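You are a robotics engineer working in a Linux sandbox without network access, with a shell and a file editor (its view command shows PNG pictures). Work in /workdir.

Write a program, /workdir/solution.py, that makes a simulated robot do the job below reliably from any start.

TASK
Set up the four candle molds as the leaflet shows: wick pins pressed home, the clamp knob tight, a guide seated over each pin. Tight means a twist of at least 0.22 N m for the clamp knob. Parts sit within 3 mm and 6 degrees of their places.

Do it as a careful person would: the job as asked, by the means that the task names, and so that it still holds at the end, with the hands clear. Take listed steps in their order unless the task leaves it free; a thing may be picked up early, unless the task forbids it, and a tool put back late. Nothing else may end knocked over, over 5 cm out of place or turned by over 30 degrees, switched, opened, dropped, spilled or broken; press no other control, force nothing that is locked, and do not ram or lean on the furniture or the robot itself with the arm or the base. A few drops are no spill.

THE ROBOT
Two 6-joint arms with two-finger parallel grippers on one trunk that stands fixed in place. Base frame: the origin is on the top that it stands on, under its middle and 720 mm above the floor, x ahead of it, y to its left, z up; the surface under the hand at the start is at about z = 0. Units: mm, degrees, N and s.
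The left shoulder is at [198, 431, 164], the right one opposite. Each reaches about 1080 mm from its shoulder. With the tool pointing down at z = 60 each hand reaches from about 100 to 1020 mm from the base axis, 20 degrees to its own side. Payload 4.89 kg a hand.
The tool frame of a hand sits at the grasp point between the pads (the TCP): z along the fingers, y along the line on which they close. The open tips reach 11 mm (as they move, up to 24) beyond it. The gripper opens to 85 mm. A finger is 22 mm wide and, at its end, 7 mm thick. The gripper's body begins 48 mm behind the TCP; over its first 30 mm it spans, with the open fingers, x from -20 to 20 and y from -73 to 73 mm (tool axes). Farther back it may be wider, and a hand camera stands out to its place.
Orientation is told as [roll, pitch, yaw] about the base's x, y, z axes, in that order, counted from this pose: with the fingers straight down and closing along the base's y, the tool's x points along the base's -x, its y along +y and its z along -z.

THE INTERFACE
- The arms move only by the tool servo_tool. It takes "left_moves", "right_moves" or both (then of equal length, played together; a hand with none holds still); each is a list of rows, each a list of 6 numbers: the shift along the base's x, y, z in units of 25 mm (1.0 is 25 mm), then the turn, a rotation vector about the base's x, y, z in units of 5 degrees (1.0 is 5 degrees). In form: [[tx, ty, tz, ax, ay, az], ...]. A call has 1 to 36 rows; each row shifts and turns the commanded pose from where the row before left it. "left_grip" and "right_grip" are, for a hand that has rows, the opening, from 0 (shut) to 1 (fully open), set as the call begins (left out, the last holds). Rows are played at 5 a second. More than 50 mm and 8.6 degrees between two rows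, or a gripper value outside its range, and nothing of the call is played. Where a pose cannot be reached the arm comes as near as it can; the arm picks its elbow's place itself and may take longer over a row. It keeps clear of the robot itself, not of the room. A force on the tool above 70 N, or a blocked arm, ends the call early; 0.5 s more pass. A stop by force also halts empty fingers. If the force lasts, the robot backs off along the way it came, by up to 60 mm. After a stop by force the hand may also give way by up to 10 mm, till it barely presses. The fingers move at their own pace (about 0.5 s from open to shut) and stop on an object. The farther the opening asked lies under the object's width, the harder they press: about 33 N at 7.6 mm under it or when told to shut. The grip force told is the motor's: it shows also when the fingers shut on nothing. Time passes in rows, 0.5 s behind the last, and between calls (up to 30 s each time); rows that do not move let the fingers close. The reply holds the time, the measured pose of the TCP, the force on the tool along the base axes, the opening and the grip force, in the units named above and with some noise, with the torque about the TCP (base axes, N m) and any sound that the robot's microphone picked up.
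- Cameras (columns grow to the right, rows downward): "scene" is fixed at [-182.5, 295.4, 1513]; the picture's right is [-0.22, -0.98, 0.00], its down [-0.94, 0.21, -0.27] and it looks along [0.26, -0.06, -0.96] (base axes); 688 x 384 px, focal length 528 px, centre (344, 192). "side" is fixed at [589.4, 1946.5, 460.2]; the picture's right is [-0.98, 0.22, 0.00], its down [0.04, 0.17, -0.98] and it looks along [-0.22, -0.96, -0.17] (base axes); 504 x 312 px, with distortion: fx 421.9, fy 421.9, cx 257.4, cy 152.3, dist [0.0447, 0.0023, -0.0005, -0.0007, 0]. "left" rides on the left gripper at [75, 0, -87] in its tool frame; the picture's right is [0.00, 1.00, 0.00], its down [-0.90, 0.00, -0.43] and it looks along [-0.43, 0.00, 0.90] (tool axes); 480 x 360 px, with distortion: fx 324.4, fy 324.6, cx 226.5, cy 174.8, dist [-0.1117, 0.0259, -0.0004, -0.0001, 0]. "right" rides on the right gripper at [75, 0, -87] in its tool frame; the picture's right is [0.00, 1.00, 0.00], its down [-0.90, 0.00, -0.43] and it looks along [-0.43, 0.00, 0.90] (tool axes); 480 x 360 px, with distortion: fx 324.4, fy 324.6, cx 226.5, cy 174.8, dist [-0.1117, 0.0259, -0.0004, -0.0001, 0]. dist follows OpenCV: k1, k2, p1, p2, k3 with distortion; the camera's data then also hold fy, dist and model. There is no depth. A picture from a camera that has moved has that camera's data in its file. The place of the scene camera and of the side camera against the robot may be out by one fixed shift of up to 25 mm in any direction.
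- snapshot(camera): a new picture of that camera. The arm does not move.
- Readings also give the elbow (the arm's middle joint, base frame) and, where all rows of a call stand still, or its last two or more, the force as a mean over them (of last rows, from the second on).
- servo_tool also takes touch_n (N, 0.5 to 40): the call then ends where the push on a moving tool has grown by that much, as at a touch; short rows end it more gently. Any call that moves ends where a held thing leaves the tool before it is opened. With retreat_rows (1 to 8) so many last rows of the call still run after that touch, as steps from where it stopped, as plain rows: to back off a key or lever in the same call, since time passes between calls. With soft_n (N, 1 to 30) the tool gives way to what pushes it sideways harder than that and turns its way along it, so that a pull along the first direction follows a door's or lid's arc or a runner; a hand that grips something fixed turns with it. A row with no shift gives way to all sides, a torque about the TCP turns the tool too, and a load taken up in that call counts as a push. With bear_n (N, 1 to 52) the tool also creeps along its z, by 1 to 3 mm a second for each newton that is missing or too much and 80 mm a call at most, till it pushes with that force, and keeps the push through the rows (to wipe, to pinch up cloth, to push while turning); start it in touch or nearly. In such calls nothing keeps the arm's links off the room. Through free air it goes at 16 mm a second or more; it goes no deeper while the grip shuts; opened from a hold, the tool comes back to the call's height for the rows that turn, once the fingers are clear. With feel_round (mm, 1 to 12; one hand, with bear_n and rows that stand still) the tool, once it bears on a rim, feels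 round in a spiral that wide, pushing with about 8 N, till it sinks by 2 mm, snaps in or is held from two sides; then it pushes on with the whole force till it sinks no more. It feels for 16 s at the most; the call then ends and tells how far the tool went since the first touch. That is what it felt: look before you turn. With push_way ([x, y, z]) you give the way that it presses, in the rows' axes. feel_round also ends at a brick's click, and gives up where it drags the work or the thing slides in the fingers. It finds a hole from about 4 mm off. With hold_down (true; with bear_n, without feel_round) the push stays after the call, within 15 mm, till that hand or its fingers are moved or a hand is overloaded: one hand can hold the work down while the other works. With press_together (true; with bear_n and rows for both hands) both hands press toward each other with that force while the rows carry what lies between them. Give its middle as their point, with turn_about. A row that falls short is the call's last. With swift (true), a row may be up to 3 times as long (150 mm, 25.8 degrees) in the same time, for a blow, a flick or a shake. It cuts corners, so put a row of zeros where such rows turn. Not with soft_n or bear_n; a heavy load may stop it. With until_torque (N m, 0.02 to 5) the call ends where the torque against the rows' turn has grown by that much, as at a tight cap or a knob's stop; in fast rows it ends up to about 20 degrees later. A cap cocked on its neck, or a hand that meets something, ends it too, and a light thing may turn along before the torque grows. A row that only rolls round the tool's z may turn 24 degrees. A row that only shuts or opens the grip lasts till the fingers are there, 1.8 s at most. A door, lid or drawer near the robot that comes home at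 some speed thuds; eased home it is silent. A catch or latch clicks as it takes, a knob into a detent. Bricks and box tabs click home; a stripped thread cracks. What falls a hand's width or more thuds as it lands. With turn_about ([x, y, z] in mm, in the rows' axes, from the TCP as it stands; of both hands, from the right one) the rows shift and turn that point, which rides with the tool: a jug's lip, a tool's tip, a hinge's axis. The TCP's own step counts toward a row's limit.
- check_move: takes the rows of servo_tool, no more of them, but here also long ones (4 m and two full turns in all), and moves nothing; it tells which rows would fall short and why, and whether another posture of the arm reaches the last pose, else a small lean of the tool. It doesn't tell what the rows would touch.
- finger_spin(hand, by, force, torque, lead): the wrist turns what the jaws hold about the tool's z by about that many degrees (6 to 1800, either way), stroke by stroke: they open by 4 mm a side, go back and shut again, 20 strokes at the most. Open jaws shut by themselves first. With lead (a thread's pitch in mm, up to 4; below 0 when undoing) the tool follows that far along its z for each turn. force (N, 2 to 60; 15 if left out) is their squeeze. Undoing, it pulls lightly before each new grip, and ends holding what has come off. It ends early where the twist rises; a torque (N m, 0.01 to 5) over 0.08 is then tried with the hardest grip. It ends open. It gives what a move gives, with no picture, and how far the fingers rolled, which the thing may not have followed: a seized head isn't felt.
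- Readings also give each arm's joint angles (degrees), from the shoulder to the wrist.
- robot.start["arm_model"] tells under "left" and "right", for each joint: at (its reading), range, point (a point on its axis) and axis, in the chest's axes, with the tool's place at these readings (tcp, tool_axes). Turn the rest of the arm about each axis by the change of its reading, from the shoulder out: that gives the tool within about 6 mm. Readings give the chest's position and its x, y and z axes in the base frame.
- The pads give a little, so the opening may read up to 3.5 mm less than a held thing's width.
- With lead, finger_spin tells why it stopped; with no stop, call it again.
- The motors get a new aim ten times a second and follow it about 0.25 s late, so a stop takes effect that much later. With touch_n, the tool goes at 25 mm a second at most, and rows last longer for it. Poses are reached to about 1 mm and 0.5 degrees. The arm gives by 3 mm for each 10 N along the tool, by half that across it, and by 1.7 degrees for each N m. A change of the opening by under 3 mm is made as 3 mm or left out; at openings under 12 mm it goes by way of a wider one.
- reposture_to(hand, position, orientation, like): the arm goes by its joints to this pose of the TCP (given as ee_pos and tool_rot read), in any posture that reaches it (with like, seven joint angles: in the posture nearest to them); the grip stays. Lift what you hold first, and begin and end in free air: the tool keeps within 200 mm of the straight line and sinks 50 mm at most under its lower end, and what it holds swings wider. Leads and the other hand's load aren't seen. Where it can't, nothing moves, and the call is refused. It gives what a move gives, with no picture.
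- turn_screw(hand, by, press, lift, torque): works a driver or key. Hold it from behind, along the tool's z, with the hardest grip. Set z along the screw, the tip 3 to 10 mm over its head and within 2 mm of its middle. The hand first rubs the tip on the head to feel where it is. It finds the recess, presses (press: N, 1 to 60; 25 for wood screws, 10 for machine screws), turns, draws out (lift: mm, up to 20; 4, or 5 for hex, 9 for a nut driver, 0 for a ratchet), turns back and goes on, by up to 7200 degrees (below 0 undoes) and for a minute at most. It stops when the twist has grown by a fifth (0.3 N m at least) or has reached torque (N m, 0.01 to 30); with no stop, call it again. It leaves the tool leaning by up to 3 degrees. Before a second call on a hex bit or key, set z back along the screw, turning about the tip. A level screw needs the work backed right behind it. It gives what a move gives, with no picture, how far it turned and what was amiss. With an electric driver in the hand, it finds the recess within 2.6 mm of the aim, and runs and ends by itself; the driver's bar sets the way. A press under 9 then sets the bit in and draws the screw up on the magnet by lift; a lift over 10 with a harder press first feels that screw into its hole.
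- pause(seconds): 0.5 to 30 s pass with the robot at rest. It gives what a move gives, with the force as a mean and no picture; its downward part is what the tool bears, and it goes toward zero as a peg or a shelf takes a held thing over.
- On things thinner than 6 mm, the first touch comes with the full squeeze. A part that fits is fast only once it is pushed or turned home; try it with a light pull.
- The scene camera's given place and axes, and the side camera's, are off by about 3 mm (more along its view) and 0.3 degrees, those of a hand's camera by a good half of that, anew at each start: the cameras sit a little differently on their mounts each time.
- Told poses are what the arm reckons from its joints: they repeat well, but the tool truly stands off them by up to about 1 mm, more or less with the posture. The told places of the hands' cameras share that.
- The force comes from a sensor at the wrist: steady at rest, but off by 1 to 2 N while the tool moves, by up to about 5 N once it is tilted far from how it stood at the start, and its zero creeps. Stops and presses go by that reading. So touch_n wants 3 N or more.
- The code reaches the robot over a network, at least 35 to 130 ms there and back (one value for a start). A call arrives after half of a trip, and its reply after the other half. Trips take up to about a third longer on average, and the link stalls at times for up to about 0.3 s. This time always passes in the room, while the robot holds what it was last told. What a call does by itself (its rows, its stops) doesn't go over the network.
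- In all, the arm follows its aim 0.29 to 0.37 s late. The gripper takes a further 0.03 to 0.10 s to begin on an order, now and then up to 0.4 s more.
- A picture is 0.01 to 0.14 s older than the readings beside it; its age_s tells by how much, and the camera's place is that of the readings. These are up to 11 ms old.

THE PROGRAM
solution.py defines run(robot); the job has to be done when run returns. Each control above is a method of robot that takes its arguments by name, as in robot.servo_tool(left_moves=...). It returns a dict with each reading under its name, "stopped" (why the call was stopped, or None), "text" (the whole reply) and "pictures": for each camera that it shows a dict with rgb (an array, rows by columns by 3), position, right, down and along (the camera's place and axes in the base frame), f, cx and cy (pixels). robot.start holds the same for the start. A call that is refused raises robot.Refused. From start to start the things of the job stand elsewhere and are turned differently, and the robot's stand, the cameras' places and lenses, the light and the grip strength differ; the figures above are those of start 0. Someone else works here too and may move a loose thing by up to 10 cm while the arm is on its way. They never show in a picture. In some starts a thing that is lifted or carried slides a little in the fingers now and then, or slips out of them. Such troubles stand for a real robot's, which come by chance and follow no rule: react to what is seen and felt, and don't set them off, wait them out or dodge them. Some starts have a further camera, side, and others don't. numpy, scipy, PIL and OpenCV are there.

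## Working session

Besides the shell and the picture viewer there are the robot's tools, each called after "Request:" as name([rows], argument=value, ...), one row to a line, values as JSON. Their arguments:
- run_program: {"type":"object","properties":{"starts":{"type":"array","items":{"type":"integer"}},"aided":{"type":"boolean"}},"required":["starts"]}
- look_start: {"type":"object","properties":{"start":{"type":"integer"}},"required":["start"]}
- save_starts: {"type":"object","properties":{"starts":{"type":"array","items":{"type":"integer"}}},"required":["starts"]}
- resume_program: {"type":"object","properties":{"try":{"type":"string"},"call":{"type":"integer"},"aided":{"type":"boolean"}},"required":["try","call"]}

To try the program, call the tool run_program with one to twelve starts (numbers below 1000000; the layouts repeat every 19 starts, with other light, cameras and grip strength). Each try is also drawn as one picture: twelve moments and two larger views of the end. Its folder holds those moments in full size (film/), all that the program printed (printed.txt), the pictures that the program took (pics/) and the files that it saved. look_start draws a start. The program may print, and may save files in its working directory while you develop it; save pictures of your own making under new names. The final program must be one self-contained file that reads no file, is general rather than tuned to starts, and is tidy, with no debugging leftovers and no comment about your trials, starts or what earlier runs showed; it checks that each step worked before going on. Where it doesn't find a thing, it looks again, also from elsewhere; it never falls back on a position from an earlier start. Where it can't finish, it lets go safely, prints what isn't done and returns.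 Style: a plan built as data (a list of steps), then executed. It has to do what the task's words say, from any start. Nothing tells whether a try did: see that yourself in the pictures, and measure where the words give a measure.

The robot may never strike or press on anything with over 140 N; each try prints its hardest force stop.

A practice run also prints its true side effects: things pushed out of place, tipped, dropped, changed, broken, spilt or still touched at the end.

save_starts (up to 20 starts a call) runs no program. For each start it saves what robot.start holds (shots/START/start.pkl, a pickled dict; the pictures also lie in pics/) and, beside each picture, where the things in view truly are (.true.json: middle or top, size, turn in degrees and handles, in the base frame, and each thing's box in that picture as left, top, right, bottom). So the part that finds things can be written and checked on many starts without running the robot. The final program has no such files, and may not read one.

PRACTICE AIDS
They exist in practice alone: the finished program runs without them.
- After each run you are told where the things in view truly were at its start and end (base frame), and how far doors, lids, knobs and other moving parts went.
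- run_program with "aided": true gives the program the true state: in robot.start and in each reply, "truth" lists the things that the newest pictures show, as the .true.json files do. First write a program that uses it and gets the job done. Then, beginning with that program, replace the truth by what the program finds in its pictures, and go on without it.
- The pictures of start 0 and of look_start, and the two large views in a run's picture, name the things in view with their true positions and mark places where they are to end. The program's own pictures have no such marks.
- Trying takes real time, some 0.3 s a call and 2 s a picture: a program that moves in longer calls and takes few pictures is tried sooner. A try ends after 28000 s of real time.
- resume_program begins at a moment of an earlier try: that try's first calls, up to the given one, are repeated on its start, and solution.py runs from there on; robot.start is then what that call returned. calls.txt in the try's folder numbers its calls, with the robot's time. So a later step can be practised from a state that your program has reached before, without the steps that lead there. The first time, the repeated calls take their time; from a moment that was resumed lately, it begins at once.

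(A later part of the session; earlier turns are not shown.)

```bash
cd /workdir; cat src/00_geometry.py src/10_kinematics.py src/40_arms.py
```

```text
# ---------------------------------------------------------------------------
# Geometry. Poses are 4 x 4 matrices in mm; angles are in degrees.
# ---------------------------------------------------------------------------

UP = np.array([0.0, 0.0, 1.0])
TOOL_DOWN = np.diag([-1.0, 1.0, -1.0, 1.0])


def shift(x=0.0, y=0.0, z=0.0):
    pose = np.eye(4)
    pose[:3, 3] = x, y, z
    return pose


def turn(x=0.0, y=0.0, z=0.0):
    """The pose turned by the rotation vector (x, y, z)."""
    pose = np.eye(4)
    pose[:3, :3] = cv2.Rodrigues(np.radians([x, y, z], dtype=float))[0]
    return pose


def inverse(pose):
    return np.linalg.inv(pose)


def apply(pose, points):
    return np.asarray(points, float) @ pose[:3, :3].T + pose[:3, 3]


def place_of(pose):
    return pose[..., :3, 3]


def yaw_of(pose):
    return np.degrees(np.arctan2(pose[1, 0], pose[0, 0]))


def tilt_of(pose):
    return np.degrees(np.arccos(np.clip(pose[2, 2], -1.0, 1.0)))


def rotation_between(start, end):
    """The rotation vector, in base axes, that leads from one pose to another."""
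    return Rotation.from_matrix(end[:3, :3] @ start[:3, :3].T).as_rotvec(degrees=True)


def wrap(angle, period=360.0):
    return (angle + period / 2) % period - period / 2


def length(vector):
    return np.linalg.norm(vector, axis=-1)


def apart(first, second):
    """The level distance between two poses."""
    return float(length((place_of(first) - place_of(second))[:2]))


def aligned(pose, like, period):
    """The pose turned about its z by the multiple of a period, or by any angle if that is 0, that is most like another."""
    off = inverse(pose) @ like
    angle = np.degrees(np.arctan2(off[1, 0] - off[0, 1], off[0, 0] + off[1, 1]))
    return pose @ turn(z=angle - wrap(angle, period) if period else angle)


def misfit(pose, place, period):
    """How far a pose is from a place: across, along the place's z, in tilt and in the turn that shows."""
    off = inverse(place) @ aligned(pose, place, period)
    return np.array([length(off[:2, 3]), abs(off[2, 3]), tilt_of(off), abs(yaw_of(off))])


def tool_at(x, y, z, yaw=0.0, lean=0.0):
    """A tool pose; lean swings the tool about the line on which the fingers close."""
    return shift(x, y, z) @ turn(z=yaw) @ turn(y=lean) @ TOOL_DOWN


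def straight(start, end):
    """A leg: the function that gives the poses at shares of the way, here of the straight one."""
    offset, rotation = place_of(end) - place_of(start), rotation_between(start, end)

    def leg(shares):
        poses = np.tile(np.eye(4), (len(shares), 1, 1))
        poses[:, :3, :3] = Rotation.from_rotvec(np.outer(shares, rotation), degrees=True).as_matrix() @ start[:3, :3]
        poses[:, :3, 3] = place_of(start) + np.outer(shares, offset)
        return poses
    return leg


def along(leg, step, swing, eased=False):
    """Poses on a leg, both ends included, no more than step and swing apart."""
    probe = leg(np.linspace(0.0, 1.0, 13))
    cosines = (np.einsum("nij,nij->n", probe[1:, :3, :3], probe[:-1, :3, :3]) - 1) / 2
    effort = 12 * max(length(np.diff(place_of(probe), axis=0)).max() / step,
                      np.degrees(np.arccos(np.clip(cosines.min(), -1, 1))) / swing)
    shares = np.linspace(0.0, 1.0, max(1, int(np.ceil(effort * (1.5 if eased else 1.0)))) + 1)
    return leg(shares * shares * (3 - 2 * shares) if eased else shares)


def circle(radius, z, x=0.0, y=0.0, corners=40):
    angle = np.arange(corners) * 2 * np.pi / corners
    return np.c_[x + radius * np.cos(angle), y + radius * np.sin(angle), np.full(corners, float(z))]


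def drum(radius, low, high, top_radius=None, x=0.0, y=0.0):
    return np.r_[circle(radius, low, x, y), circle(top_radius or radius, high, x, y)]


def brick(xs, ys, zs):
    return np.array([(x, y, z) for z in zs for x in xs for y in ys], float)


def beads(start, end, radius, count):
    """A row of spheres (x, y, z, radius)."""
    return np.c_[np.linspace(start, end, count), np.full(count, float(radius))]


@dataclass
class Block:
    """An obstacle: a box around its pose's origin, widened in its own x and y by a radius."""
    pose: np.ndarray
    half: tuple
    radius: float = 0.0

    @property
    def corners(self):
        return apply(self.pose, brick((-1, 1), (-1, 1), (-1, 1)) * np.add(self.half, (self.radius, self.radius, 0)))


def block(pose, xs, ys, zs, radius=0.0):
    spans = np.array([xs, ys, zs], float)
    return Block(pose @ shift(*spans.mean(1)), tuple((spans[:, 1] - spans[:, 0]) / 2), radius)


def post(pose, radius, low, high):
    return block(pose, (0, 0), (0, 0), (low, high), radius)


def gap_to_blocks(spheres, blocks, horizon=60.0):
    """The least distance between spheres (..., 4) and blocks, up to the horizon."""
    spheres = spheres.reshape(-1, 4)
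    least = horizon
    for item in blocks:
        extent = np.abs(item.pose[:3, :3]) @ (np.array(item.half) + [item.radius, item.radius, 0.0])
        near = spheres[spheres[:, 2] - spheres[:, 3] < item.pose[2, 3] + extent[2] + least]
        near = near[(np.abs(near[:, :2] - item.pose[:2, 3]) - near[:, 3:] < extent[:2] + least).all(1)]
        if len(near):
            out = np.abs((near[:, :3] - item.pose[:3, 3]) @ item.pose[:3, :3]) - item.half
            side = length(np.maximum(out[:, :2], 0)) + np.minimum(out[:, :2].max(1), 0) - item.radius
            both = np.c_[side, out[:, 2]]
            gaps = length(np.maximum(both, 0)) + np.minimum(both.max(1), 0) - near[:, 3]
            least = min(least, gaps.min())
            if least < 0:
                break
    return least


def gap_between(first, second):
    """The least distance between two sets of spheres (poses, n, 4), pose by pose."""
    ones, others = first[..., :3], second[..., :3]
    squares = (ones ** 2).sum(-1)[:, :, None] + (others ** 2).sum(-1)[:, None] - 2 * ones @ others.swapaxes(1, 2)
    return ((np.sqrt(np.abs(squares)) - second[:, None, :, 3]).min(2) - first[..., 3]).min()


# ---------------------------------------------------------------------------
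# The arms. A posture is (heading, reach, height, pitch, roll, twist): the
# first joint, the wrist's place in the arm's plane, the tool's lean within
# and out of that plane, and the last joint. The left arm mirrors the right.
# ---------------------------------------------------------------------------

UPPER_ARM, FOREARM, WRIST_ASIDE, WRIST_AHEAD, WRIST_TO_TCP = 425.0, 392.0, 134.0, 100.0, 242.0
JOINT_RANGES = np.array([(-165, -90, 20, -60, -62, -171), (165, 107, 161, 265, 62, 171)])
FULL_OPENING = 85.0


def tip_depth(opening):
    """How far the finger tips reach beyond the TCP at this opening."""
    return float(np.sqrt(57.0 ** 2 - (opening / 2 - 5.0) ** 2)) - 32.5


def hand_spheres(opening):
    """Spheres in the tool frame that cover the fingers, the gripper's body and its camera."""
    tip, inner = tip_depth(opening), opening / 2
    rows = [beads((0, 0, -128), (0, 0, -100), 41, 2), beads((0, -24, -70), (0, 24, -70), 25, 3),
            beads((82, 0, -103), (82, 0, -103), 27, 1), beads((45, 0, -128), (62, 0, -118), 15, 2)]
    for side in (-1, 1):
        for out, back, radius, count in ((3.5, 3.5, 4, 4), (5, 12, 5, 3), (7, 22, 7.5, 2), (9, 34, 9, 2),
                                         (11, 46, 12, 2), (22, 52, 10, 2)):
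            edge = (11 if back < 40 else 17) - radius + 0.5
            y = side * (inner + out)
            rows.append(beads((-edge, y, tip - back), (edge, y, tip - back), radius, count))
        knuckle = side * (44 + 0.18 * opening)
        rows.append(beads((-7, knuckle, -62), (7, knuckle, -62), 16, 2))
        rows.append(beads((-5, knuckle * 0.9, -84), (5, knuckle * 0.9, -84), 17, 2))
    return np.vstack(rows)


def carried(poses, spheres):
    """Spheres given in the tool frame, at each of the tool poses."""
    centres = np.einsum("nij,kj->nki", poses[:, :3, :3], spheres[:, :3]) + poses[:, None, :3, 3]
    return np.concatenate([centres, np.broadcast_to(spheres[:, 3:], centres.shape[:2] + (1,))], 2)


class Kinematics:
    def __init__(self, shoulder):
        self.shoulder = np.array(shoulder, float)
        self.mirror = np.array([1.0, -np.sign(shoulder[1]), 1.0])

    def postures(self, poses):
        """The postures for tool poses; NaN where the wrist is too near the first axis."""
        poses = np.reshape(poses, (-1, 4, 4))
        tool_x, tool_z = poses[:, :3, 0] * self.mirror, poses[:, :3, 2] * self.mirror
        wrist = (place_of(poses) - self.shoulder) * self.mirror - WRIST_TO_TCP * tool_z
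        square = (wrist[:, :2] ** 2).sum(1) - WRIST_ASIDE ** 2
        reach = np.sqrt(np.where(square > 0, square, np.nan))
        heading = np.arctan2(wrist[:, 1], wrist[:, 0]) - np.arctan2(WRIST_ASIDE, reach)
        ahead, aside = self._plane(heading)
        link = np.cross(tool_z, aside)
        link /= length(link)[:, None]
        pitch = np.arctan2(-link[:, 2], (link * ahead).sum(1))
        roll = -np.arcsin(np.clip((tool_z * aside).sum(1), -1, 1))
        twist = np.arctan2((tool_x * np.cross(link, tool_z)).sum(1), -(tool_x * link).sum(1))
        return np.c_[wrap(np.degrees(heading)), reach, wrist[:, 2], np.degrees(np.c_[pitch, roll, twist])]

    @staticmethod
    def _plane(heading):
        cos, sin = np.cos(heading), np.sin(heading)
        return np.c_[cos, sin, 0 * cos], np.c_[-sin, cos, 0 * cos]

    def _frames(self, postures):
        heading, pitch, roll, twist = np.radians(postures[:, [0, 3, 4, 5]]).T[:, :, None]
        ahead, aside = self._plane(heading[:, 0])
        link = np.cos(pitch) * ahead - np.sin(pitch) * UP
        tool_z = -np.cos(roll) * (np.sin(pitch) * ahead + np.cos(pitch) * UP) - np.sin(roll) * aside
        tool_x = -np.cos(twist) * link + np.sin(twist) * np.cross(link, tool_z)
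        wrist = postures[:, 1:2] * ahead + postures[:, 2:3] * UP + WRIST_ASIDE * aside
        return ahead, aside, link, tool_x, tool_z, wrist

    def poses(self, postures):
        _, _, _, tool_x, tool_z, wrist = self._frames(np.reshape(postures, (-1, 6)))
        poses = np.tile(np.eye(4), (len(wrist), 1, 1))
        poses[:, :3, 0], poses[:, :3, 2] = tool_x * self.mirror, tool_z * self.mirror
        poses[:, :3, 1] = np.cross(poses[:, :3, 2], poses[:, :3, 0])
        poses[:, :3, 3] = (wrist + WRIST_TO_TCP * tool_z) * self.mirror + self.shoulder
        return poses

    def links(self, postures, checked=True):
        """Spheres (postures, n, 4) on the column, upper arm, forearm and wrist; None beyond the joints."""
        postures = np.reshape(postures, (-1, 6))
        if not np.isfinite(postures).all():
            return None
        ahead, aside, link, _, tool_z, wrist = self._frames(postures)
        end = wrist - WRIST_AHEAD * link - WRIST_ASIDE * aside
        out, high = (end * ahead).sum(1), end[:, 2]
        bend = np.arccos(np.clip((out ** 2 + high ** 2 - UPPER_ARM ** 2 - FOREARM ** 2)
                                 / (2 * UPPER_ARM * FOREARM), -1, 1))
        lift = np.arctan2(out, high) - np.arctan2(FOREARM * np.sin(bend), UPPER_ARM + FOREARM * np.cos(bend))
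        joints = np.c_[postures[:, 0], np.degrees(np.c_[lift, bend, lift + bend]), postures[:, 4:]]
        joints[:, 3] -= postures[:, 3]
        if checked and ((joints < JOINT_RANGES[0]) | (joints > JOINT_RANGES[1])).any():
            return None
        elbow = UPPER_ARM * (np.sin(lift)[:, None] * ahead + np.cos(lift)[:, None] * UP)
        zero = 0 * elbow

        def rod(start, stop, radius, count):
            centres = np.linspace(start, stop, count, axis=1) * self.mirror + self.shoulder
            return np.concatenate([centres, np.full(centres.shape[:2] + (1,), float(radius))], 2)

        return {
            "column": rod(zero - 130 * UP, zero + 15 * UP, 62, 5),
            "upper arm": np.concatenate([rod(75 * aside, 156 * aside, 62, 3),
                                         rod(138 * aside, elbow + 138 * aside, 51, 11)[:, 1:-1],
                                         rod(elbow + 15 * aside, elbow + 145 * aside, 62, 4)], 1),
            "forearm": rod(elbow + 7 * aside, end + 7 * aside, 42, 11)[:, 1:],
            "wrist": np.concatenate([rod(end - 15 * aside, end + 100 * aside, 42, 4),
                                     rod(wrist - 115 * link, wrist - 35 * link, 42, 3),
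                                     rod(wrist - 15 * tool_z, wrist + 75 * tool_z, 42, 3)], 1)}


# ---------------------------------------------------------------------------
# Moving one arm, and finding ways for it that keep clear of everything.
# ---------------------------------------------------------------------------

MAST = [post(np.eye(4), 48, 0, 60), block(np.eye(4), (-90, 65), (-25, 25), (70, 108)),
        block(shift(z=100) @ turn(y=-15), (-36, 36), (-36, 36), (0, 1000))]
CRUISE_FLOOR = 160.0        # a travelling hand and its load clear the pins, even if the load slides
LOW_FLOORS = 40.0, 58.0, 98.0
HUBS = (560, 420), (430, 520), (650, 520), (340, 460)   # reaches and heights of the wrist for detours
SLIDE = 12.0                # a travelling load needs so much more room under it than beside it
SELF_GAP = 41.0             # the arm keeps this far from its own column and upper arm


class Trouble(Exception):
    """A step did not go as it should."""


class Arm:
    def __init__(self, robot, name):
        self.robot, self.name = robot, name
        first_axis = robot.start["arm_model"][name]["point"][0]
        self.kinematics = Kinematics(np.add(first_axis, robot.start["chest position"]))
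        self.snapped = False        # whether something was heard to snap home since it last took a thing
        self.note(robot.start)
        self.aim = self.pose
        self.tint = None            # of the table, as its camera shows it
        self.mount = np.eye(4)      # the correction of its camera's told place
        self.calibrated = False
        self.held = None            # the thing in its fingers
        self.hold = None            # the way in which it has taken that thing
        self.grip = np.eye(4)       # that thing's pose in the tool frame
        self.source = None          # the tool's pose at which it took it
        self.attitude = np.eye(4)   # the pose on a level spot in which it can put that thing down

    def note(self, reply):
        def reading(key):
            return np.array(reply[f"{self.name}_{key}"], float)
        self.pose = shift(*reading("ee_pos"))
        self.pose[:3, :3] = Rotation.from_euler("xyz", reading("tool_rot"), degrees=True).as_matrix()
        self.pose = self.pose @ TOOL_DOWN
        self.opening = float(reading("grip_width"))
        self.force = reading("mean force" if f"{self.name}_mean force" in reply else "ft_force")
        self.snapped |= any(line.startswith("heard") and "snap" in line for line in reply["text"].splitlines())
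        self.reply = reply

    def play(self, poses, opening=None, **options):
        """Sends the hand through the poses; returns why it was stopped, or None."""
        poses = list(poses)
        if opening is not None:
            options[f"{self.name}_grip"] = float(np.clip(opening / FULL_OPENING, 0.0, 1.0))
        for first in range(0, len(poses), 36):
            stretch = [self.aim] + poses[first:first + 36]
            rows = [np.r_[(place_of(end) - place_of(start)) / 25, rotation_between(start, end) / 5].round(5).tolist()
                    for start, end in zip(stretch, stretch[1:])]
            self.note(self.robot.servo_tool(**{f"{self.name}_moves": rows}, **options))
            self.aim = self.pose if self.reply["stopped"] else stretch[-1]
            if self.reply["stopped"]: log("   stop", self.name, self.reply["stopped"][:90], self.opening, desc(self.pose @ TOOL_DOWN), self.force, self.reply["clock"])  #dev
            if "hear" in self.reply["text"] or "sound" in self.reply["text"]: log("   SOUND", [l for l in self.reply["text"].splitlines() if "hear" in l or "sound" in l], self.reply["clock"])  #dev
            self.check_load()
            if self.reply["stopped"]:
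                return self.reply["stopped"]
        return None

    def check_load(self):
        """Notices a lost load; fingers that have closed to the opening asked for are empty."""
        if self.held and (self.opening < self.hold.squeeze + 1.0 or "left the tool" in (self.reply["stopped"] or "")):
            thing, self.held = self.held, None
            thing.put("lost", self.pose @ self.grip)
            raise Trouble(f"the {thing.kind.name} has left the {self.name} hand")

    def feel_to(self, pose, force, step=5.0):
        """Goes straight toward a pose until the hand meets a force; returns whether it did."""
        return bool(self.play(along(straight(self.aim, pose), step, 4)[1:], touch_n=force))

    def settle(self, pose):
        """Takes out what the hand stands off a pose that it has been sent to, in free air."""
        for _ in range(3):
            off = place_of(pose) - place_of(self.pose)
            if length(off[:2]) < 0.6 and abs(off[2]) < 0.8 and length(rotation_between(self.pose, pose)) < 0.45:
                break
            self.aim = self.pose
            self.play([*along(straight(self.pose, pose), 10, 4)[1:], pose])
        self.aim = pose

    def stay(self, rows=2, opening=None, **options):
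        return self.play([self.aim] * rows, opening, **options)

    def follow(self, legs, opening=None):
        """Runs along legs through free air, easing to a halt after each."""
        step, swing = (30.0, 6.0) if self.held else (42.0, 7.5)
        poses = []
        for leg in legs:
            stretch = along(leg, step, swing, eased=True)
            poses += [*stretch[1:], stretch[-1]]
        stopped = self.play(poses + (poses[-1:] or [self.aim] * 3), opening)
        if stopped:
            raise Trouble(f"the {self.name} arm was stopped: {stopped}")

    def spheres(self, poses, opening, load=None):
        """Groups of spheres on the arm at tool poses; None if it can't take them all."""
        poses = np.reshape(poses, (-1, 4, 4))
        postures = self.kinematics.postures(poses)
        groups = self.kinematics.links(postures)
        if groups is None or (np.abs(np.diff(postures[:, 5])) > 180).any():
            return None
        groups["hand"] = carried(poses, hand_spheres(opening))
        groups["load"] = carried(poses, np.zeros((0, 4)) if load is None else load)
        return groups

    def body(self, pose):
        """All the spheres of the arm and its load at one pose."""
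        postures = self.kinematics.postures(pose)
        parts = [*(self.kinematics.links(postures, checked=False)).values(),
                 carried(pose[None], hand_spheres(self.opening))]
        return np.concatenate(parts + ([carried(pose[None], self.load())] if self.held else []), 1)

    def column(self):
        """The spheres of the part of it that never moves."""
        return beads(self.kinematics.shoulder - 130 * UP, self.kinematics.shoulder + 15 * UP, 62, 5)[None]

    def load(self):
        return self.held.kind.spheres(self.grip) if self.held else None


class ImaginedArm(Arm):
    """A copy of an arm that moves in thought only."""

    def __init__(self, arm):
        vars(self).update(vars(arm))

    def play(self, poses, opening=None, **options):
        self.pose = self.aim = list(poses)[-1]
        self.opening = self.opening if opening is None else opening


class Space:
    """What one arm has to keep clear of, with its fingers at an opening and a load in them."""

    def __init__(self, arm, blocks, other, opening, load):
        self.arm, self.blocks, self.other, self.opening, self.load = arm, blocks, other, opening, load

    def room(self, poses, near=False):
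        """The room to spare at these poses. Near its work, the hand may come close and the load may touch."""
        groups = self.arm.spheres(poses, self.opening, self.load)
        if groups is None:
            return -np.inf
        hand, load = groups["hand"], groups["load"]
        front = np.concatenate([hand, groups["wrist"]], 1)
        limbs = np.concatenate([groups["upper arm"], groups["forearm"], groups["wrist"]], 1)
        trunk = np.concatenate([groups["column"], groups["upper arm"]], 1)
        tests = [lambda: 10 * (hand[..., 2] - hand[..., 3]).min(),
                 lambda: gap_to_blocks(hand, self.blocks) - (2 if near else 14),
                 lambda: gap_to_blocks(limbs, self.blocks) - 8,
                 lambda: gap_to_blocks(np.concatenate([hand, limbs], 1), MAST) - 6,
                 lambda: gap_between(front, trunk) - SELF_GAP,
                 lambda: gap_between(groups["forearm"], groups["column"]) - SELF_GAP,
                 lambda: gap_between(np.concatenate([hand, load, limbs], 1), self.other) - SELF_GAP]
        if load.size:
            tests += [lambda: gap_between(load, trunk) - 8,
                      lambda: gap_to_blocks(load, MAST) if near else
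                      gap_to_blocks(np.r_[load, load - (0, 0, SLIDE, 0)], MAST + self.blocks) - 16]
        least = np.inf
        for test in tests:
            least = min(least, test())
            if least < 0:
                break
        return least

    def passable(self, leg, near=False):
        poses = along(leg, 10.0 if near else 16.0, 5.0)
        return all(self.room(poses[::stride], near) >= 0 for stride in ((6, 1) if len(poses) > 18 else (1,)))

    def swing(self, start, end):
        """The leg on which the arm's posture changes evenly."""
        first, last = self.arm.kinematics.postures(np.array([start, end]))
        return lambda shares: self.arm.kinematics.poses(first + np.outer(shares, last - first))

    def lowest(self, pose):
        """The height of the lowest point of the hand and its load."""
        groups = (carried(pose[None], spheres) for spheres in (hand_spheres(self.opening), self.load) if spheres is not None)
        return min((group[..., 2] - group[..., 3]).min() for group in groups)

    def exits(self, pose):
        """Ways from a pose up to cruising height, each as its corner poses."""
        outward = (place_of(pose) - self.arm.kinematics.shoulder) * (1, 1, 0)
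        back = -pose[:3, 2] / max(-pose[2, 2], 0.3)
        for rise in CRUISE_FLOOR - self.lowest(pose) + np.array([0, 130, 250]):
            if rise < 3:
                yield [pose]
                continue
            yield [pose, shift(z=rise) @ pose]
            if pose[2, 2] > -0.95:
                yield [pose, shift(z=rise) @ aligned(shift(*place_of(pose)) @ TOOL_DOWN, pose, 0)]
            for clear in (60, 100):
                if clear < rise:
                    middle, aside = shift(*clear * back) @ pose, 90 if length(outward) < 550 else -90
                    yield [pose, middle, shift(*outward * aside / length(outward) + (rise - clear) * UP) @ middle]

    def open_exits(self, pose, most=3):
        ways = (way for way in self.exits(pose)
                if self.room(way[-1], near=len(way) == 1) >= 0
                and all(self.passable(straight(a, b), near=True) for a, b in zip(way, way[1:])))
        return list(itertools.islice(ways, most))

    def hubs(self, pose, most=4):
        """Upright poses high over the table to which the arm can swing from this one."""
        heading, *_, twist = self.arm.kinematics.postures(pose)[0]
        hubs = self.arm.kinematics.poses(np.array([(heading + aside, reach, height, 0, 0, twist)
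                                                   for aside in (0, -25, 25, -50, 50) for reach, height in HUBS]))
        return list(itertools.islice((hub for hub in hubs if self.passable(self.swing(pose, hub))), most))

    def low_way(self, start, end):
        """Legs that keep a load close over the table, so that it would not fall far; None if none are clear."""
        across = np.cross(UP, place_of(end) - place_of(start)) / max(apart(start, end), 1.0)
        for floor in (floor for floor in LOW_FLOORS if floor > self.lowest(end) - 22):
            first, last = (shift(z=max(0.0, floor - self.lowest(pose))) @ pose for pose in (start, end))
            up, down = straight(start, first), straight(last, end)
            if not (self.passable(up, near=True) and self.passable(down, near=True)):
                continue
            middle = self.swing(first, last)(np.array([0.5]))[0]
            for vias in [[]] + [[shift(*aside * across) @ middle] for aside in (60, -60, 120, -120, 190, -190)]:
                swings = [self.swing(a, b) for a, b in zip([first, *vias], [*vias, last])]
                if all(self.room(via) >= 0 for via in vias) and all(map(self.passable, swings)):
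                    return [up, *swings, down]
        return None

    def way(self, start, end):
        """Legs from one pose to another; None if no clear ones are found."""
        if apart(start, end) < 40 and length(rotation_between(start, end)) < 20:
            if self.passable(straight(start, end), near=True):
                return [straight(start, end)]
        if self.arm.held and not isinstance(self.arm, ImaginedArm) and (legs := self.low_way(start, end)):
            return legs
        escapes = (way for way in self.exits(start) if self.room(way[-1]) >= 0)
        ends = self.open_exits(start) or list(itertools.islice(escapes, 1)), self.open_exits(end)
        for by_hubs in (False, True):
            outs, backs = ([(way, [hub]) for way in ways for hub in self.hubs(way[-1])][:6] if by_hubs
                           else [(way, []) for way in ways] for ways in ends)
            for first, last in sorted(itertools.product(range(len(outs)), range(len(backs))), key=sum):
                (out, out_hub), (back, back_hub) = outs[first], backs[last]
                stations = [out[-1], *out_hub, *back_hub, back[-1]]
                swings = [self.swing(a, b) for a, b in zip(stations, stations[1:])]
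                if self.passable(swings[len(out_hub)]):
                    return ([straight(a, b) for a, b in zip(out, out[1:])] + swings
                            + [straight(a, b) for a, b in zip(back[::-1], back[-2::-1])])
        return None
```

```bash
cd /workdir; cat src/70_handling.py src/75_room.py
```

```text
# ---------------------------------------------------------------------------
# Choosing how to take a part and where to put it; taking it and putting it down.
# ---------------------------------------------------------------------------

TOUCH = 6.0                 # N
WIDE, NARROW = 24.0, 11.0   # by how much the open fingers exceed a part's width
MOST_SLANT = 73.0


def step_back(kind, hold, grip):
    """The move along the tool that brings the tips well clear of a part that sits so in the fingers."""
    return shift(z=apply(grip, kind.shape.corners)[:, 2].min() - tip_depth(hold.width) - 28)


@dataclass
class Choice:
    arm: Arm
    thing: Thing
    hold: Hold
    grasp: np.ndarray       # the tool's pose in the part's frame
    up: np.ndarray          # the part's own direction that is to point up when it is put down
    opening: float

    @property
    def pose(self):
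        return self.thing.pose @ self.grasp

    @property
    def hover(self):
        return self.pose @ step_back(self.thing.kind, self.hold, inverse(self.grasp))

    def room(self, bench):
        """The room that the hand has to spare as it closes, and on its way in."""
        closed = bench.space(self.arm, self.hold.width, [self.thing]).room(self.pose, near=True)
        if closed < 0:
            return closed
        way_in = along(straight(self.hover, self.pose), 15, 5)
        return bench.space(self.arm, self.opening, [self.thing]).room(way_in, near=True)


def slants(grasps, ups):
    """How awkward grasps are while these directions point up; one with the camera underneath counts for more."""
    camera, closing, fingers = np.degrees(np.arcsin(np.einsum("nij,ni->jn", grasps[:, :3, :3], ups).clip(-1, 1)))
    return (90 + fingers) * np.where(camera < -8, 1.3, 1.0) + abs(closing)


def raised(kind, hold, grasp, ups):
    """The grasp with the tips kept above the part's underside, whichever of these directions points up."""
    for up in ups:
        lack = (kind.shape.corners @ up).min() + 2 - (apply(grasp, hold.tips) @ up).min()
        way = up - grasp[:3, 1] * (up @ grasp[:3, 1])
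        grasp = shift(*max(lack, 0.0) * way / (way @ up)) @ grasp
    return grasp


def grips(thing, holds, tilt):
    """Groups of (hold, grasp, up) by which a part can be taken as it lies and be put down at a tilt; those with
    the steepest tool first."""
    groups, now = collections.defaultdict(list), thing.pose[2, :3]
    for index, hold in enumerate(holds):
        backs = -hold.grasps[:, :3, 2]
        sides = backs * (1, 1, 0) / (length(backs[:, :2])[:, None] + 1e-9)
        ups = np.sin(np.radians(tilt)) * sides + np.cos(np.radians(tilt)) * UP
        ups = np.outer(np.sign(backs[:, 2]), UP) if thing.kind is pin and tilt == 0 else ups
        ups[length(ups) < 0.99] = np.nan
        if thing.kind is pin and tilt_of(thing.pose) > 60:      # too thin for any but level fingers
            ups[abs(hold.grasps[:, :3, 1] @ now) > 0.1] = np.nan
        worst = np.maximum(slants(hold.grasps, np.tile(now, (len(ups), 1))), slants(hold.grasps, ups))
        for slant, grasp, up in zip(*(values[worst < MOST_SLANT] for values in (worst, hold.grasps, ups))):
            groups[round(slant / 10), index].append((grasp, up))
    for (_, index), group in sorted(groups.items()):
        hold = holds[index]
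        clear = [(raised(thing.kind, hold, grasp, (now, up)), grasp, up) for grasp, up in group]
        yield [(hold, new, up) for new, old, up in clear if length(place_of(new) - place_of(old)) < 12.5]


def choices(bench, arm, thing, holds, tilt):
    """Ways for this arm to take a part with room for the hand, the best few of each group."""
    for group in grips(thing, holds, tilt):
        ranked = []
        for hold, grasp, up in group:
            for extra in () if bench.shuns(thing.pose @ grasp) else (WIDE, NARROW):
                choice = Choice(arm, thing, hold, grasp, up, min(FULL_OPENING, hold.width + extra))
                room = choice.room(bench)
                if room >= 0:
                    ranked.append((twist_cost(arm, choice.pose) - min(room, 12) - extra, choice))
                    break
        yield from (choice for _, choice in sorted(ranked, key=lambda entry: entry[0])[:3])


def seize(arm, choice):
    """Notes that the fingers hold the part, which they have brought to their middle."""
    thing = choice.thing
    arm.held, arm.hold, arm.grip, arm.snapped = thing, choice.hold, inverse(arm.pose) @ thing.pose, False
    arm.grip[1, 3] = inverse(choice.grasp)[1, 3]
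    up = choice.up
    if thing.kind is pin and up[2] < 0:
        arm.grip, up = arm.grip @ END_OVER_END, UP
    if thing.kind is pin and choice.hold is not pin.holds[0]:
        up = -arm.grip[2, :3] * (1, 1, 0) / length(arm.grip[2, :2])
    arm.attitude, arm.source = thing.kind.resting(up), arm.pose
    thing.put("held", thing.pose)


def lift(arm, choice):
    """Raises the part between the fingers out of whatever it sits in."""
    rise = 45 if choice.thing.carrier else 20
    seize(arm, choice)
    arm.follow([straight(arm.aim, shift(z=rise) @ arm.aim)])


def grasps(bench, thing, holds, most, tilt=0):
    """The ways to take a part that an arm can get to and away from, each with the bench and the arm as they would
    then be."""
    for arm in nearest_arms(bench, thing.middle):
        for choice in itertools.islice(choices(bench, arm, thing, holds, tilt), most):
            laden, hand, part = bench.imagined(arm, thing)
            try:
                laden.go(hand, choice.hover, choice.opening, [choice.pose])
            except NoWay:
                continue
            hand.play([choice.pose], choice.hold.width)
            lift(hand, replace(choice, thing=part))
            if laden.space(hand, other_at=laden.other(hand).aim).open_exits(hand.aim, 1):
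                yield choice, laden, hand


def placing(bench, arm, seat, rise, period, facing=None, attitude=np.eye(4)):
    """A tool pose that puts the held part on a seat, turned by any multiple of a period, and that the arm can
    come down to from rise above it; if possible, with the tool's yaw near facing. None if there is none."""
    ranked, tool = [], attitude @ inverse(arm.grip)
    for angle in range(0, 360, period or 15):
        if not period and facing is not None:
            angle += facing - yaw_of(seat @ tool @ TOOL_DOWN)
        pose = seat @ turn(z=angle) @ tool
        if np.isfinite(arm.kinematics.postures(pose)).all() and not bench.shuns(pose):
            aside = 0 if facing is None else abs(wrap(yaw_of(pose @ TOOL_DOWN) - facing))
            ranked.append((twist_cost(arm, pose) + aside / 8, pose))
    space = bench.space(arm, arm.hold.width + NARROW + 2)
    clear = (pose for _, pose in sorted(ranked, key=lambda entry: entry[0])
             if space.room(along(straight(shift(z=2) @ pose, shift(z=rise) @ pose), 15, 5), near=True) >= 0
             and can_leave(bench, arm, pose))
    return next((pose for pose in itertools.islice(clear, 3) if bench.can_go(arm, shift(z=rise) @ pose, [pose])), None)


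def laying(bench, arm, spot):
    """A tool pose that puts the held part down on a spot of the table, or None."""
    return placing(bench, arm, spot, 25, 0, attitude=arm.attitude)


def can_leave(bench, arm, pose):
    """Whether the hand could get away after letting go at a pose."""
    after, hand = bench.imagined(arm)
    hand.play([pose])
    thing = hand.held
    let_go(hand, "loose", pose @ hand.grip)
    return (after.space(hand, ignore=[thing]).passable(straight(shift(z=2) @ pose, hand.aim), near=True)
            and bool(after.space(hand).open_exits(hand.aim, 1)))


def free_spots(bench, thing):
    """Places on the table with room for a hand all round the part, those on its way to the base first."""
    blocks = bench.blocks([thing]) + MAST
    radius = length(thing.kind.spheres(np.eye(4))[:, :2]).max()
    spots = [shift(x, y) for x in range(150, 540, 15) for y in range(-480, 490, 15)]
    taken = [thing.pose, *bench.shunned]
    for spot in sorted(spots, key=lambda spot: apart(spot, thing.pose) + 0.5 * apart(spot, bench.base.pose)):
        if (min(apart(spot, shift(*arm.kinematics.shoulder)) for arm in bench.arms) > 290
                and apart(spot, bench.base.pose) > 165 + radius and min(apart(spot, other) for other in taken) > 70
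                and gap_to_blocks(beads(place_of(spot), place_of(spot) + 100 * UP, radius, 5), blocks) > 32):
            taken.append(spot)
            yield spot


def close_on(bench, choice):
    """Closes the fingers on a part, looking at it from above and again when they are round it."""
    arm, thing, hold = choice.arm, choice.thing, choice.hold
    seen = thing.carrier or thing
    log("take", thing.kind.name, arm.name, desc(choice.pose @ TOOL_DOWN), thing.kind.holds.index(hold), choice.opening, choice.up.round(1), arm.reply["clock"])  #dev
    bench.go(arm, choice.hover, choice.opening, [choice.pose])
    if not sight(bench, seen, bench.look(arm), 8.0):
        raise loss(seen)
    if apart(arm.aim, choice.hover) > 25 or choice.room(bench) < -1.5:
        raise Trouble(f"the {thing.kind.name} has to be taken another way")
    arm.settle(choice.hover)
    try:
        if arm.feel_to(choice.pose, TOUCH):
            raise bench.mishap(choice.pose, f"the fingers met something beside the {thing.kind.name}")
        arm.settle(choice.pose)
        if not sight(bench, seen, bench.look(arm), 2.5):
            raise loss(seen)
        arm.settle(choice.pose)
        if thing.kind is pin and tilt_of(thing.pose) > 60:
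            arm.feel_to(shift(z=-6) @ arm.aim, 4.0, 1.0)
        arm.stay(3, hold.squeeze)
        log("  closed", arm.opening, arm.reply[arm.name + "_finger_force"], arm.force, desc(arm.pose @ TOOL_DOWN))  #dev
        if not max(hold.squeeze + 1.0, hold.width - 8.0) < arm.opening < hold.width + 2.5:
            raise loss(thing)
    except Trouble:
        arm.stay(3, choice.opening)
        arm.follow([straight(arm.aim, choice.hover)])
        raise


def take(bench, choice):
    close_on(bench, choice)
    lift(choice.arm, choice)


def check_grip(arm, view):
    """Corrects, from a picture, how the part sits in the fingers: a little aside, or else slid down."""
    kind = arm.held.kind
    if kind is pin:
        return
    shape, pose = kind.shapes[0], arm.pose @ arm.grip
    if kind is seal:
        shape = shape.moved(inverse(arm.grip) @ np.diag([1, min(1, (arm.opening + 1.5) / 54), 1, 1]) @ arm.grip)
    pads = arm.pose @ shift(z=tip_depth(arm.opening) - arm.hold.depth)
    twist = 2.0 * (kind.period > 0)
    firm = fit_shape(shape, pose, [view], (2, 1, 0, 0, 0, twist), (4, 2, 2), pads)
    slid = [fit_shape(shape, shift(z=-drop) @ pose, [view], (0.3, 1, 5, 0, 0, twist), (10, 6, 3, 2, 2),
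                      shift(z=-drop) @ pads) for drop in (0, 7, 14, 21)]
    fit = max([firm, *slid], key=lambda fit: fit.match + 0.2 * (fit is firm))
    log("  in hand" if fit is firm else "  in hand SLID", desc(inverse(pads) @ fit.pose @ inverse(pose) @ pads), round(firm.match, 2), [round(fit.match, 2) for fit in slid], arm.opening)  #dev
    if fit.good(0.42):
        arm.grip = inverse(arm.pose) @ fit.pose


def let_go(arm, state, pose, carrier=None, site=None):
    """Opens the fingers and draws the hand back."""
    thing, arm.held = arm.held, None
    thing.put(state, pose, carrier, site)
    arm.stay(3, arm.hold.width + NARROW + 2)
    arm.follow([straight(arm.aim, arm.aim @ step_back(thing.kind, arm.hold, arm.grip))])


def set_aside(bench, arm, spots=()):
    """Puts the held part on one of these spots, or else on any free one, or else back where it was.

    Unless it then stands on the table, it has to be found again.
    """
    spots = itertools.chain(spots, itertools.islice(free_spots(bench, arm.held), 15))
    goal = next((goal for goal in (laying(bench, arm, spot) for spot in spots) if goal is not None), None)
    if goal is None:
        goal = arm.source
        bench.shunned.append(goal)
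    log("set aside", desc(goal @ arm.grip), desc(goal @ TOOL_DOWN))  #dev
    bench.go(arm, shift(z=25) @ goal, then=[goal])
    arm.feel_to(shift(z=-5) @ goal, 4.0, 2.0)
    pose = arm.pose @ arm.grip
    log("  put at", desc(pose))  #dev
    if tilt_of(pose) < 5 and abs(pose[2, 3]) < 4 and arm.held.kind is not pin:
        let_go(arm, "loose", shift(*place_of(pose)[:2]) @ turn(z=yaw_of(pose)))
    else:
        let_go(arm, "lost", pose)


def removal(bench, thing, helps=lambda after, moved: True, righting=True):
    """A way to take a part and a spot to put it on, such that the bench would then be one that helps.

    Righting, a part on its side is stood up, and one that is upside down is laid on its side.
    """
    tilt = (0, thing.kind.on_side, 180)[max(0, round(tilt_of(thing.pose) / 90) - righting)]
    spots, refusals = list(itertools.islice(free_spots(bench, thing), 12)), collections.Counter()
    for choice, laden, hand in grasps(bench, thing, thing.kind.holds, 12, tilt):
        for index, spot in enumerate(spots):
            goal = laying(laden, hand, spot) if refusals[hand.name, index] < 3 else None
            refusals[hand.name, index] += 1
            if goal is not None:
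                after, moved = bench.imagined(thing)
                moved.put("loose", settled(thing.kind, goal @ hand.grip))
                if helps(after, moved):
                    return choice, spot
                refusals.update({(arm.name, index): 3 for arm in bench.arms})
    return None


def carry_out(bench, choice, spot=None):
    """Takes a part and, if a spot is given, puts it there."""
    take(bench, choice)
    if spot is not None:
        set_aside(bench, choice.arm, [spot])


@dataclass
class Errand:
    """Getting a part of a kind to a seat, to which it comes down from rise above.

    Each of its plans gives the first move toward that, as a choice and a spot, or None.
    """
    kind: Kind
    seat: np.ndarray
    rise: float
    facing: float = None

    def parts(self, bench):
        return sorted(bench.of(self.kind, "loose"), key=lambda thing: length((thing.middle - place_of(self.seat))[:2]))

    def goal(self, bench, arm):
        """The tool's pose on the seat, if this hand holds a part in such a way that it can get there."""
        if arm.held and arm.held.kind is self.kind and (arm.hold is self.kind.holds[0] or self.kind is pin):
            return placing(bench, arm, self.seat, self.rise, self.kind.period, self.facing)
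        return None

    def direct(self, bench, things=None):
        """Takes a part such that it can go straight to the seat; only a pin may be held at a slant for that."""
        things = things or self.parts(bench)
        options = [(thing, self.kind.holds[:1], 3) for thing in things if tilt_of(thing.pose) < 3]
        options += [(thing, self.kind.holds[1:], 12) for thing in things if self.kind is pin]
        for option in sorted(options, key=lambda option: option[0].carrier is not None):
            for choice, laden, hand in grasps(bench, *option):
                if self.goal(laden, hand) is not None:
                    return choice, None
        return None

    def relayed(self, bench, things=None):
        """Stands a part where it can be taken directly, or lays one that is upside down on its side."""
        def helps(after, moved):
            return tilt_of(moved.pose) > 45 or self.direct(after, [moved])

        things = [] if self.kind is pin else things or self.parts(bench)
        return next(filter(None, (removal(bench, thing, helps) for thing in things)), None)

    def shifted(self, bench):
        """Moves a fallen part, as it lies, to where one of those two will do."""
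        def helps(after, moved):
            return self.direct(after, [moved]) or self.relayed(after, [moved])

        fallen = [thing for thing in self.parts(bench) if tilt_of(thing.pose) > 45]
        return next(filter(None, (removal(bench, thing, helps, righting=False) for thing in fallen)), None)

    def next_move(self, bench):
        return self.direct(bench) or self.relayed(bench) or self.shifted(bench)

    def cleared(self, bench):
        """Moves one of the other things that are in the way."""
        def nearness(other):
            return min([apart(other.pose, self.seat) - 80]
                       + [length(other.middle - thing.middle) for thing in self.parts(bench)])

        others = sorted((thing for thing in bench.standing() if is_portable(thing) and thing.kind is not self.kind),
                        key=nearness)[:6]
        if not self.next_move(bench.without(*others)):
            return None
        for other in others[::-1]:
            fewer = [thing for thing in others if thing is not other]
            if fewer and self.next_move(bench.without(*fewer)):
                others = fewer
        moves = (removal(bench, other, lambda after, _: len(others) > 1 or self.next_move(after), righting=False)
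                 for other in others)
        return next(filter(None, moves), None)


def is_portable(thing):
    return thing.state == "loose" and thing.carrier is None and bool(thing.kind.holds)


def fetch(bench, errand):
    """Gets a part into a hand that can put it on the seat; returns that arm and the tool's pose there."""
    for _ in range(8):
        for arm in bench.arms:
            goal = errand.goal(bench, arm)
            if goal is not None:
                return arm, goal
            if arm.held:
                set_aside(bench, arm)
        if bench.lost():
            search(bench)
        move = errand.next_move(bench) or errand.cleared(bench)
        if move is None:
            break
        carry_out(bench, *move)
    raise Trouble(f"no {errand.kind.name} can be brought to its place")
# ---------------------------------------------------------------------------
# Making room. A shoulder passes lower over the table than the pins will stand,
# so a base that lies under its sweep is first drawn out by one of its pockets.
# ---------------------------------------------------------------------------

SHOULDER_SWEEP = 222.0


def move_away(bench, thing, helps=lambda after, moved: True):
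    move = None
    for righting in (thing.kind is not pin, False) if is_portable(thing) else ():
        move = move or removal(bench, thing, helps, righting)
    if move is None:
        raise Trouble(f"the {thing.kind.name} can't be taken out of the way")
    carry_out(bench, *move)


def on_base(bench):
    """What has fallen on the base, but for pins, which go from there straight to their seats."""
    def reach(thing):
        return np.abs(apply(inverse(bench.base.pose) @ thing.pose, thing.kind.shape.corners)[:, :2]).max(1).min()

    return [thing for thing in bench.standing()
            if is_portable(thing) and thing.kind is not pin and has_base(bench) and reach(thing) < 78]


def is_base_clear(bench):
    return not on_base(bench)


def clear_base(bench):
    move_away(bench, max(on_base(bench), key=lambda thing: thing.middle[2]))


def shoulder_room(bench, pose):
    """How far the pins of a base at this pose would stand outside the shoulders' sweep."""
    return min(apart(pose @ shift(x, y), shift(*arm.kinematics.shoulder))
               for x, y in POCKETS for arm in bench.arms) - SHOULDER_SWEEP


def has_room(bench):
    return bench.base.pose is not None and (bool(bench.of(seal, "fitted")) or shoulder_room(bench, bench.base.pose) >= 0)


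def in_the_way(bench, offset):
    """The things that the base would meet if it slid by an offset."""
    spheres = np.vstack([base.spheres(shift(*share * offset) @ bench.base.pose) for share in (0.5, 1.0)])
    return [thing for thing in bench.standing()
            if thing is not bench.base and gap_to_blocks(spheres, thing.kind.blocks(thing.pose)) < 12]


def draw_base_out(bench):
    offsets = [next((offset for offset in np.outer(range(6, 130, 2), way)
                     if shoulder_room(bench, shift(*offset) @ bench.base.pose) > 8), None) for way in circle(1, 0, corners=24)]
    offset = min((offset for offset in offsets if offset is not None), key=lambda offset: length(offset) + sum(
        15 if is_portable(thing) else 200 for thing in in_the_way(bench, offset)))
    for thing in in_the_way(bench, offset):
        move_away(bench, thing, lambda after, moved: moved not in in_the_way(after, offset))
    site = max(range(len(POCKETS)), key=lambda site: bench.base.pose[:2, :2] @ POCKETS[site] @ offset[:2])
    slack = offset * 22 / length(offset)
    for arm, aside in itertools.product(nearest_arms(bench, bench.base.middle), (0, 20, -20, 40, -40)):
        hook = bench.base.pose @ tool_at(*POCKETS[site], 13.5 + tip_depth(0), 225 + 90 * site + aside)
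        end = shift(*offset + slack) @ hook
        if bench.space(arm, 0, [bench.base]).room(along(straight(hook, end), 10, 5), near=True) >= 0 \
                and bench.can_go(arm, shift(z=30) @ hook, [hook, end], 0):
            break
    else:
        raise Trouble("no hand can draw the mold base out")
    log("draw base", arm.name, offset)  #dev
    bench.go(arm, shift(z=30) @ hook, 0, [hook, end])
    met = arm.feel_to(hook, TOUCH)
    if not met:
        arm.play([*along(straight(hook, end), 3, 5)[1:], end, end, shift(*offset) @ hook])
        bench.base.put("loose", shift(*offset) @ bench.base.pose)
    arm.follow([straight(arm.aim, shift(z=130) @ arm.aim)])
    arm.stay(3, FULL_OPENING)
    if not sight(bench, bench.base, bench.look(arm), 10.0):
        raise loss(bench.base)
```

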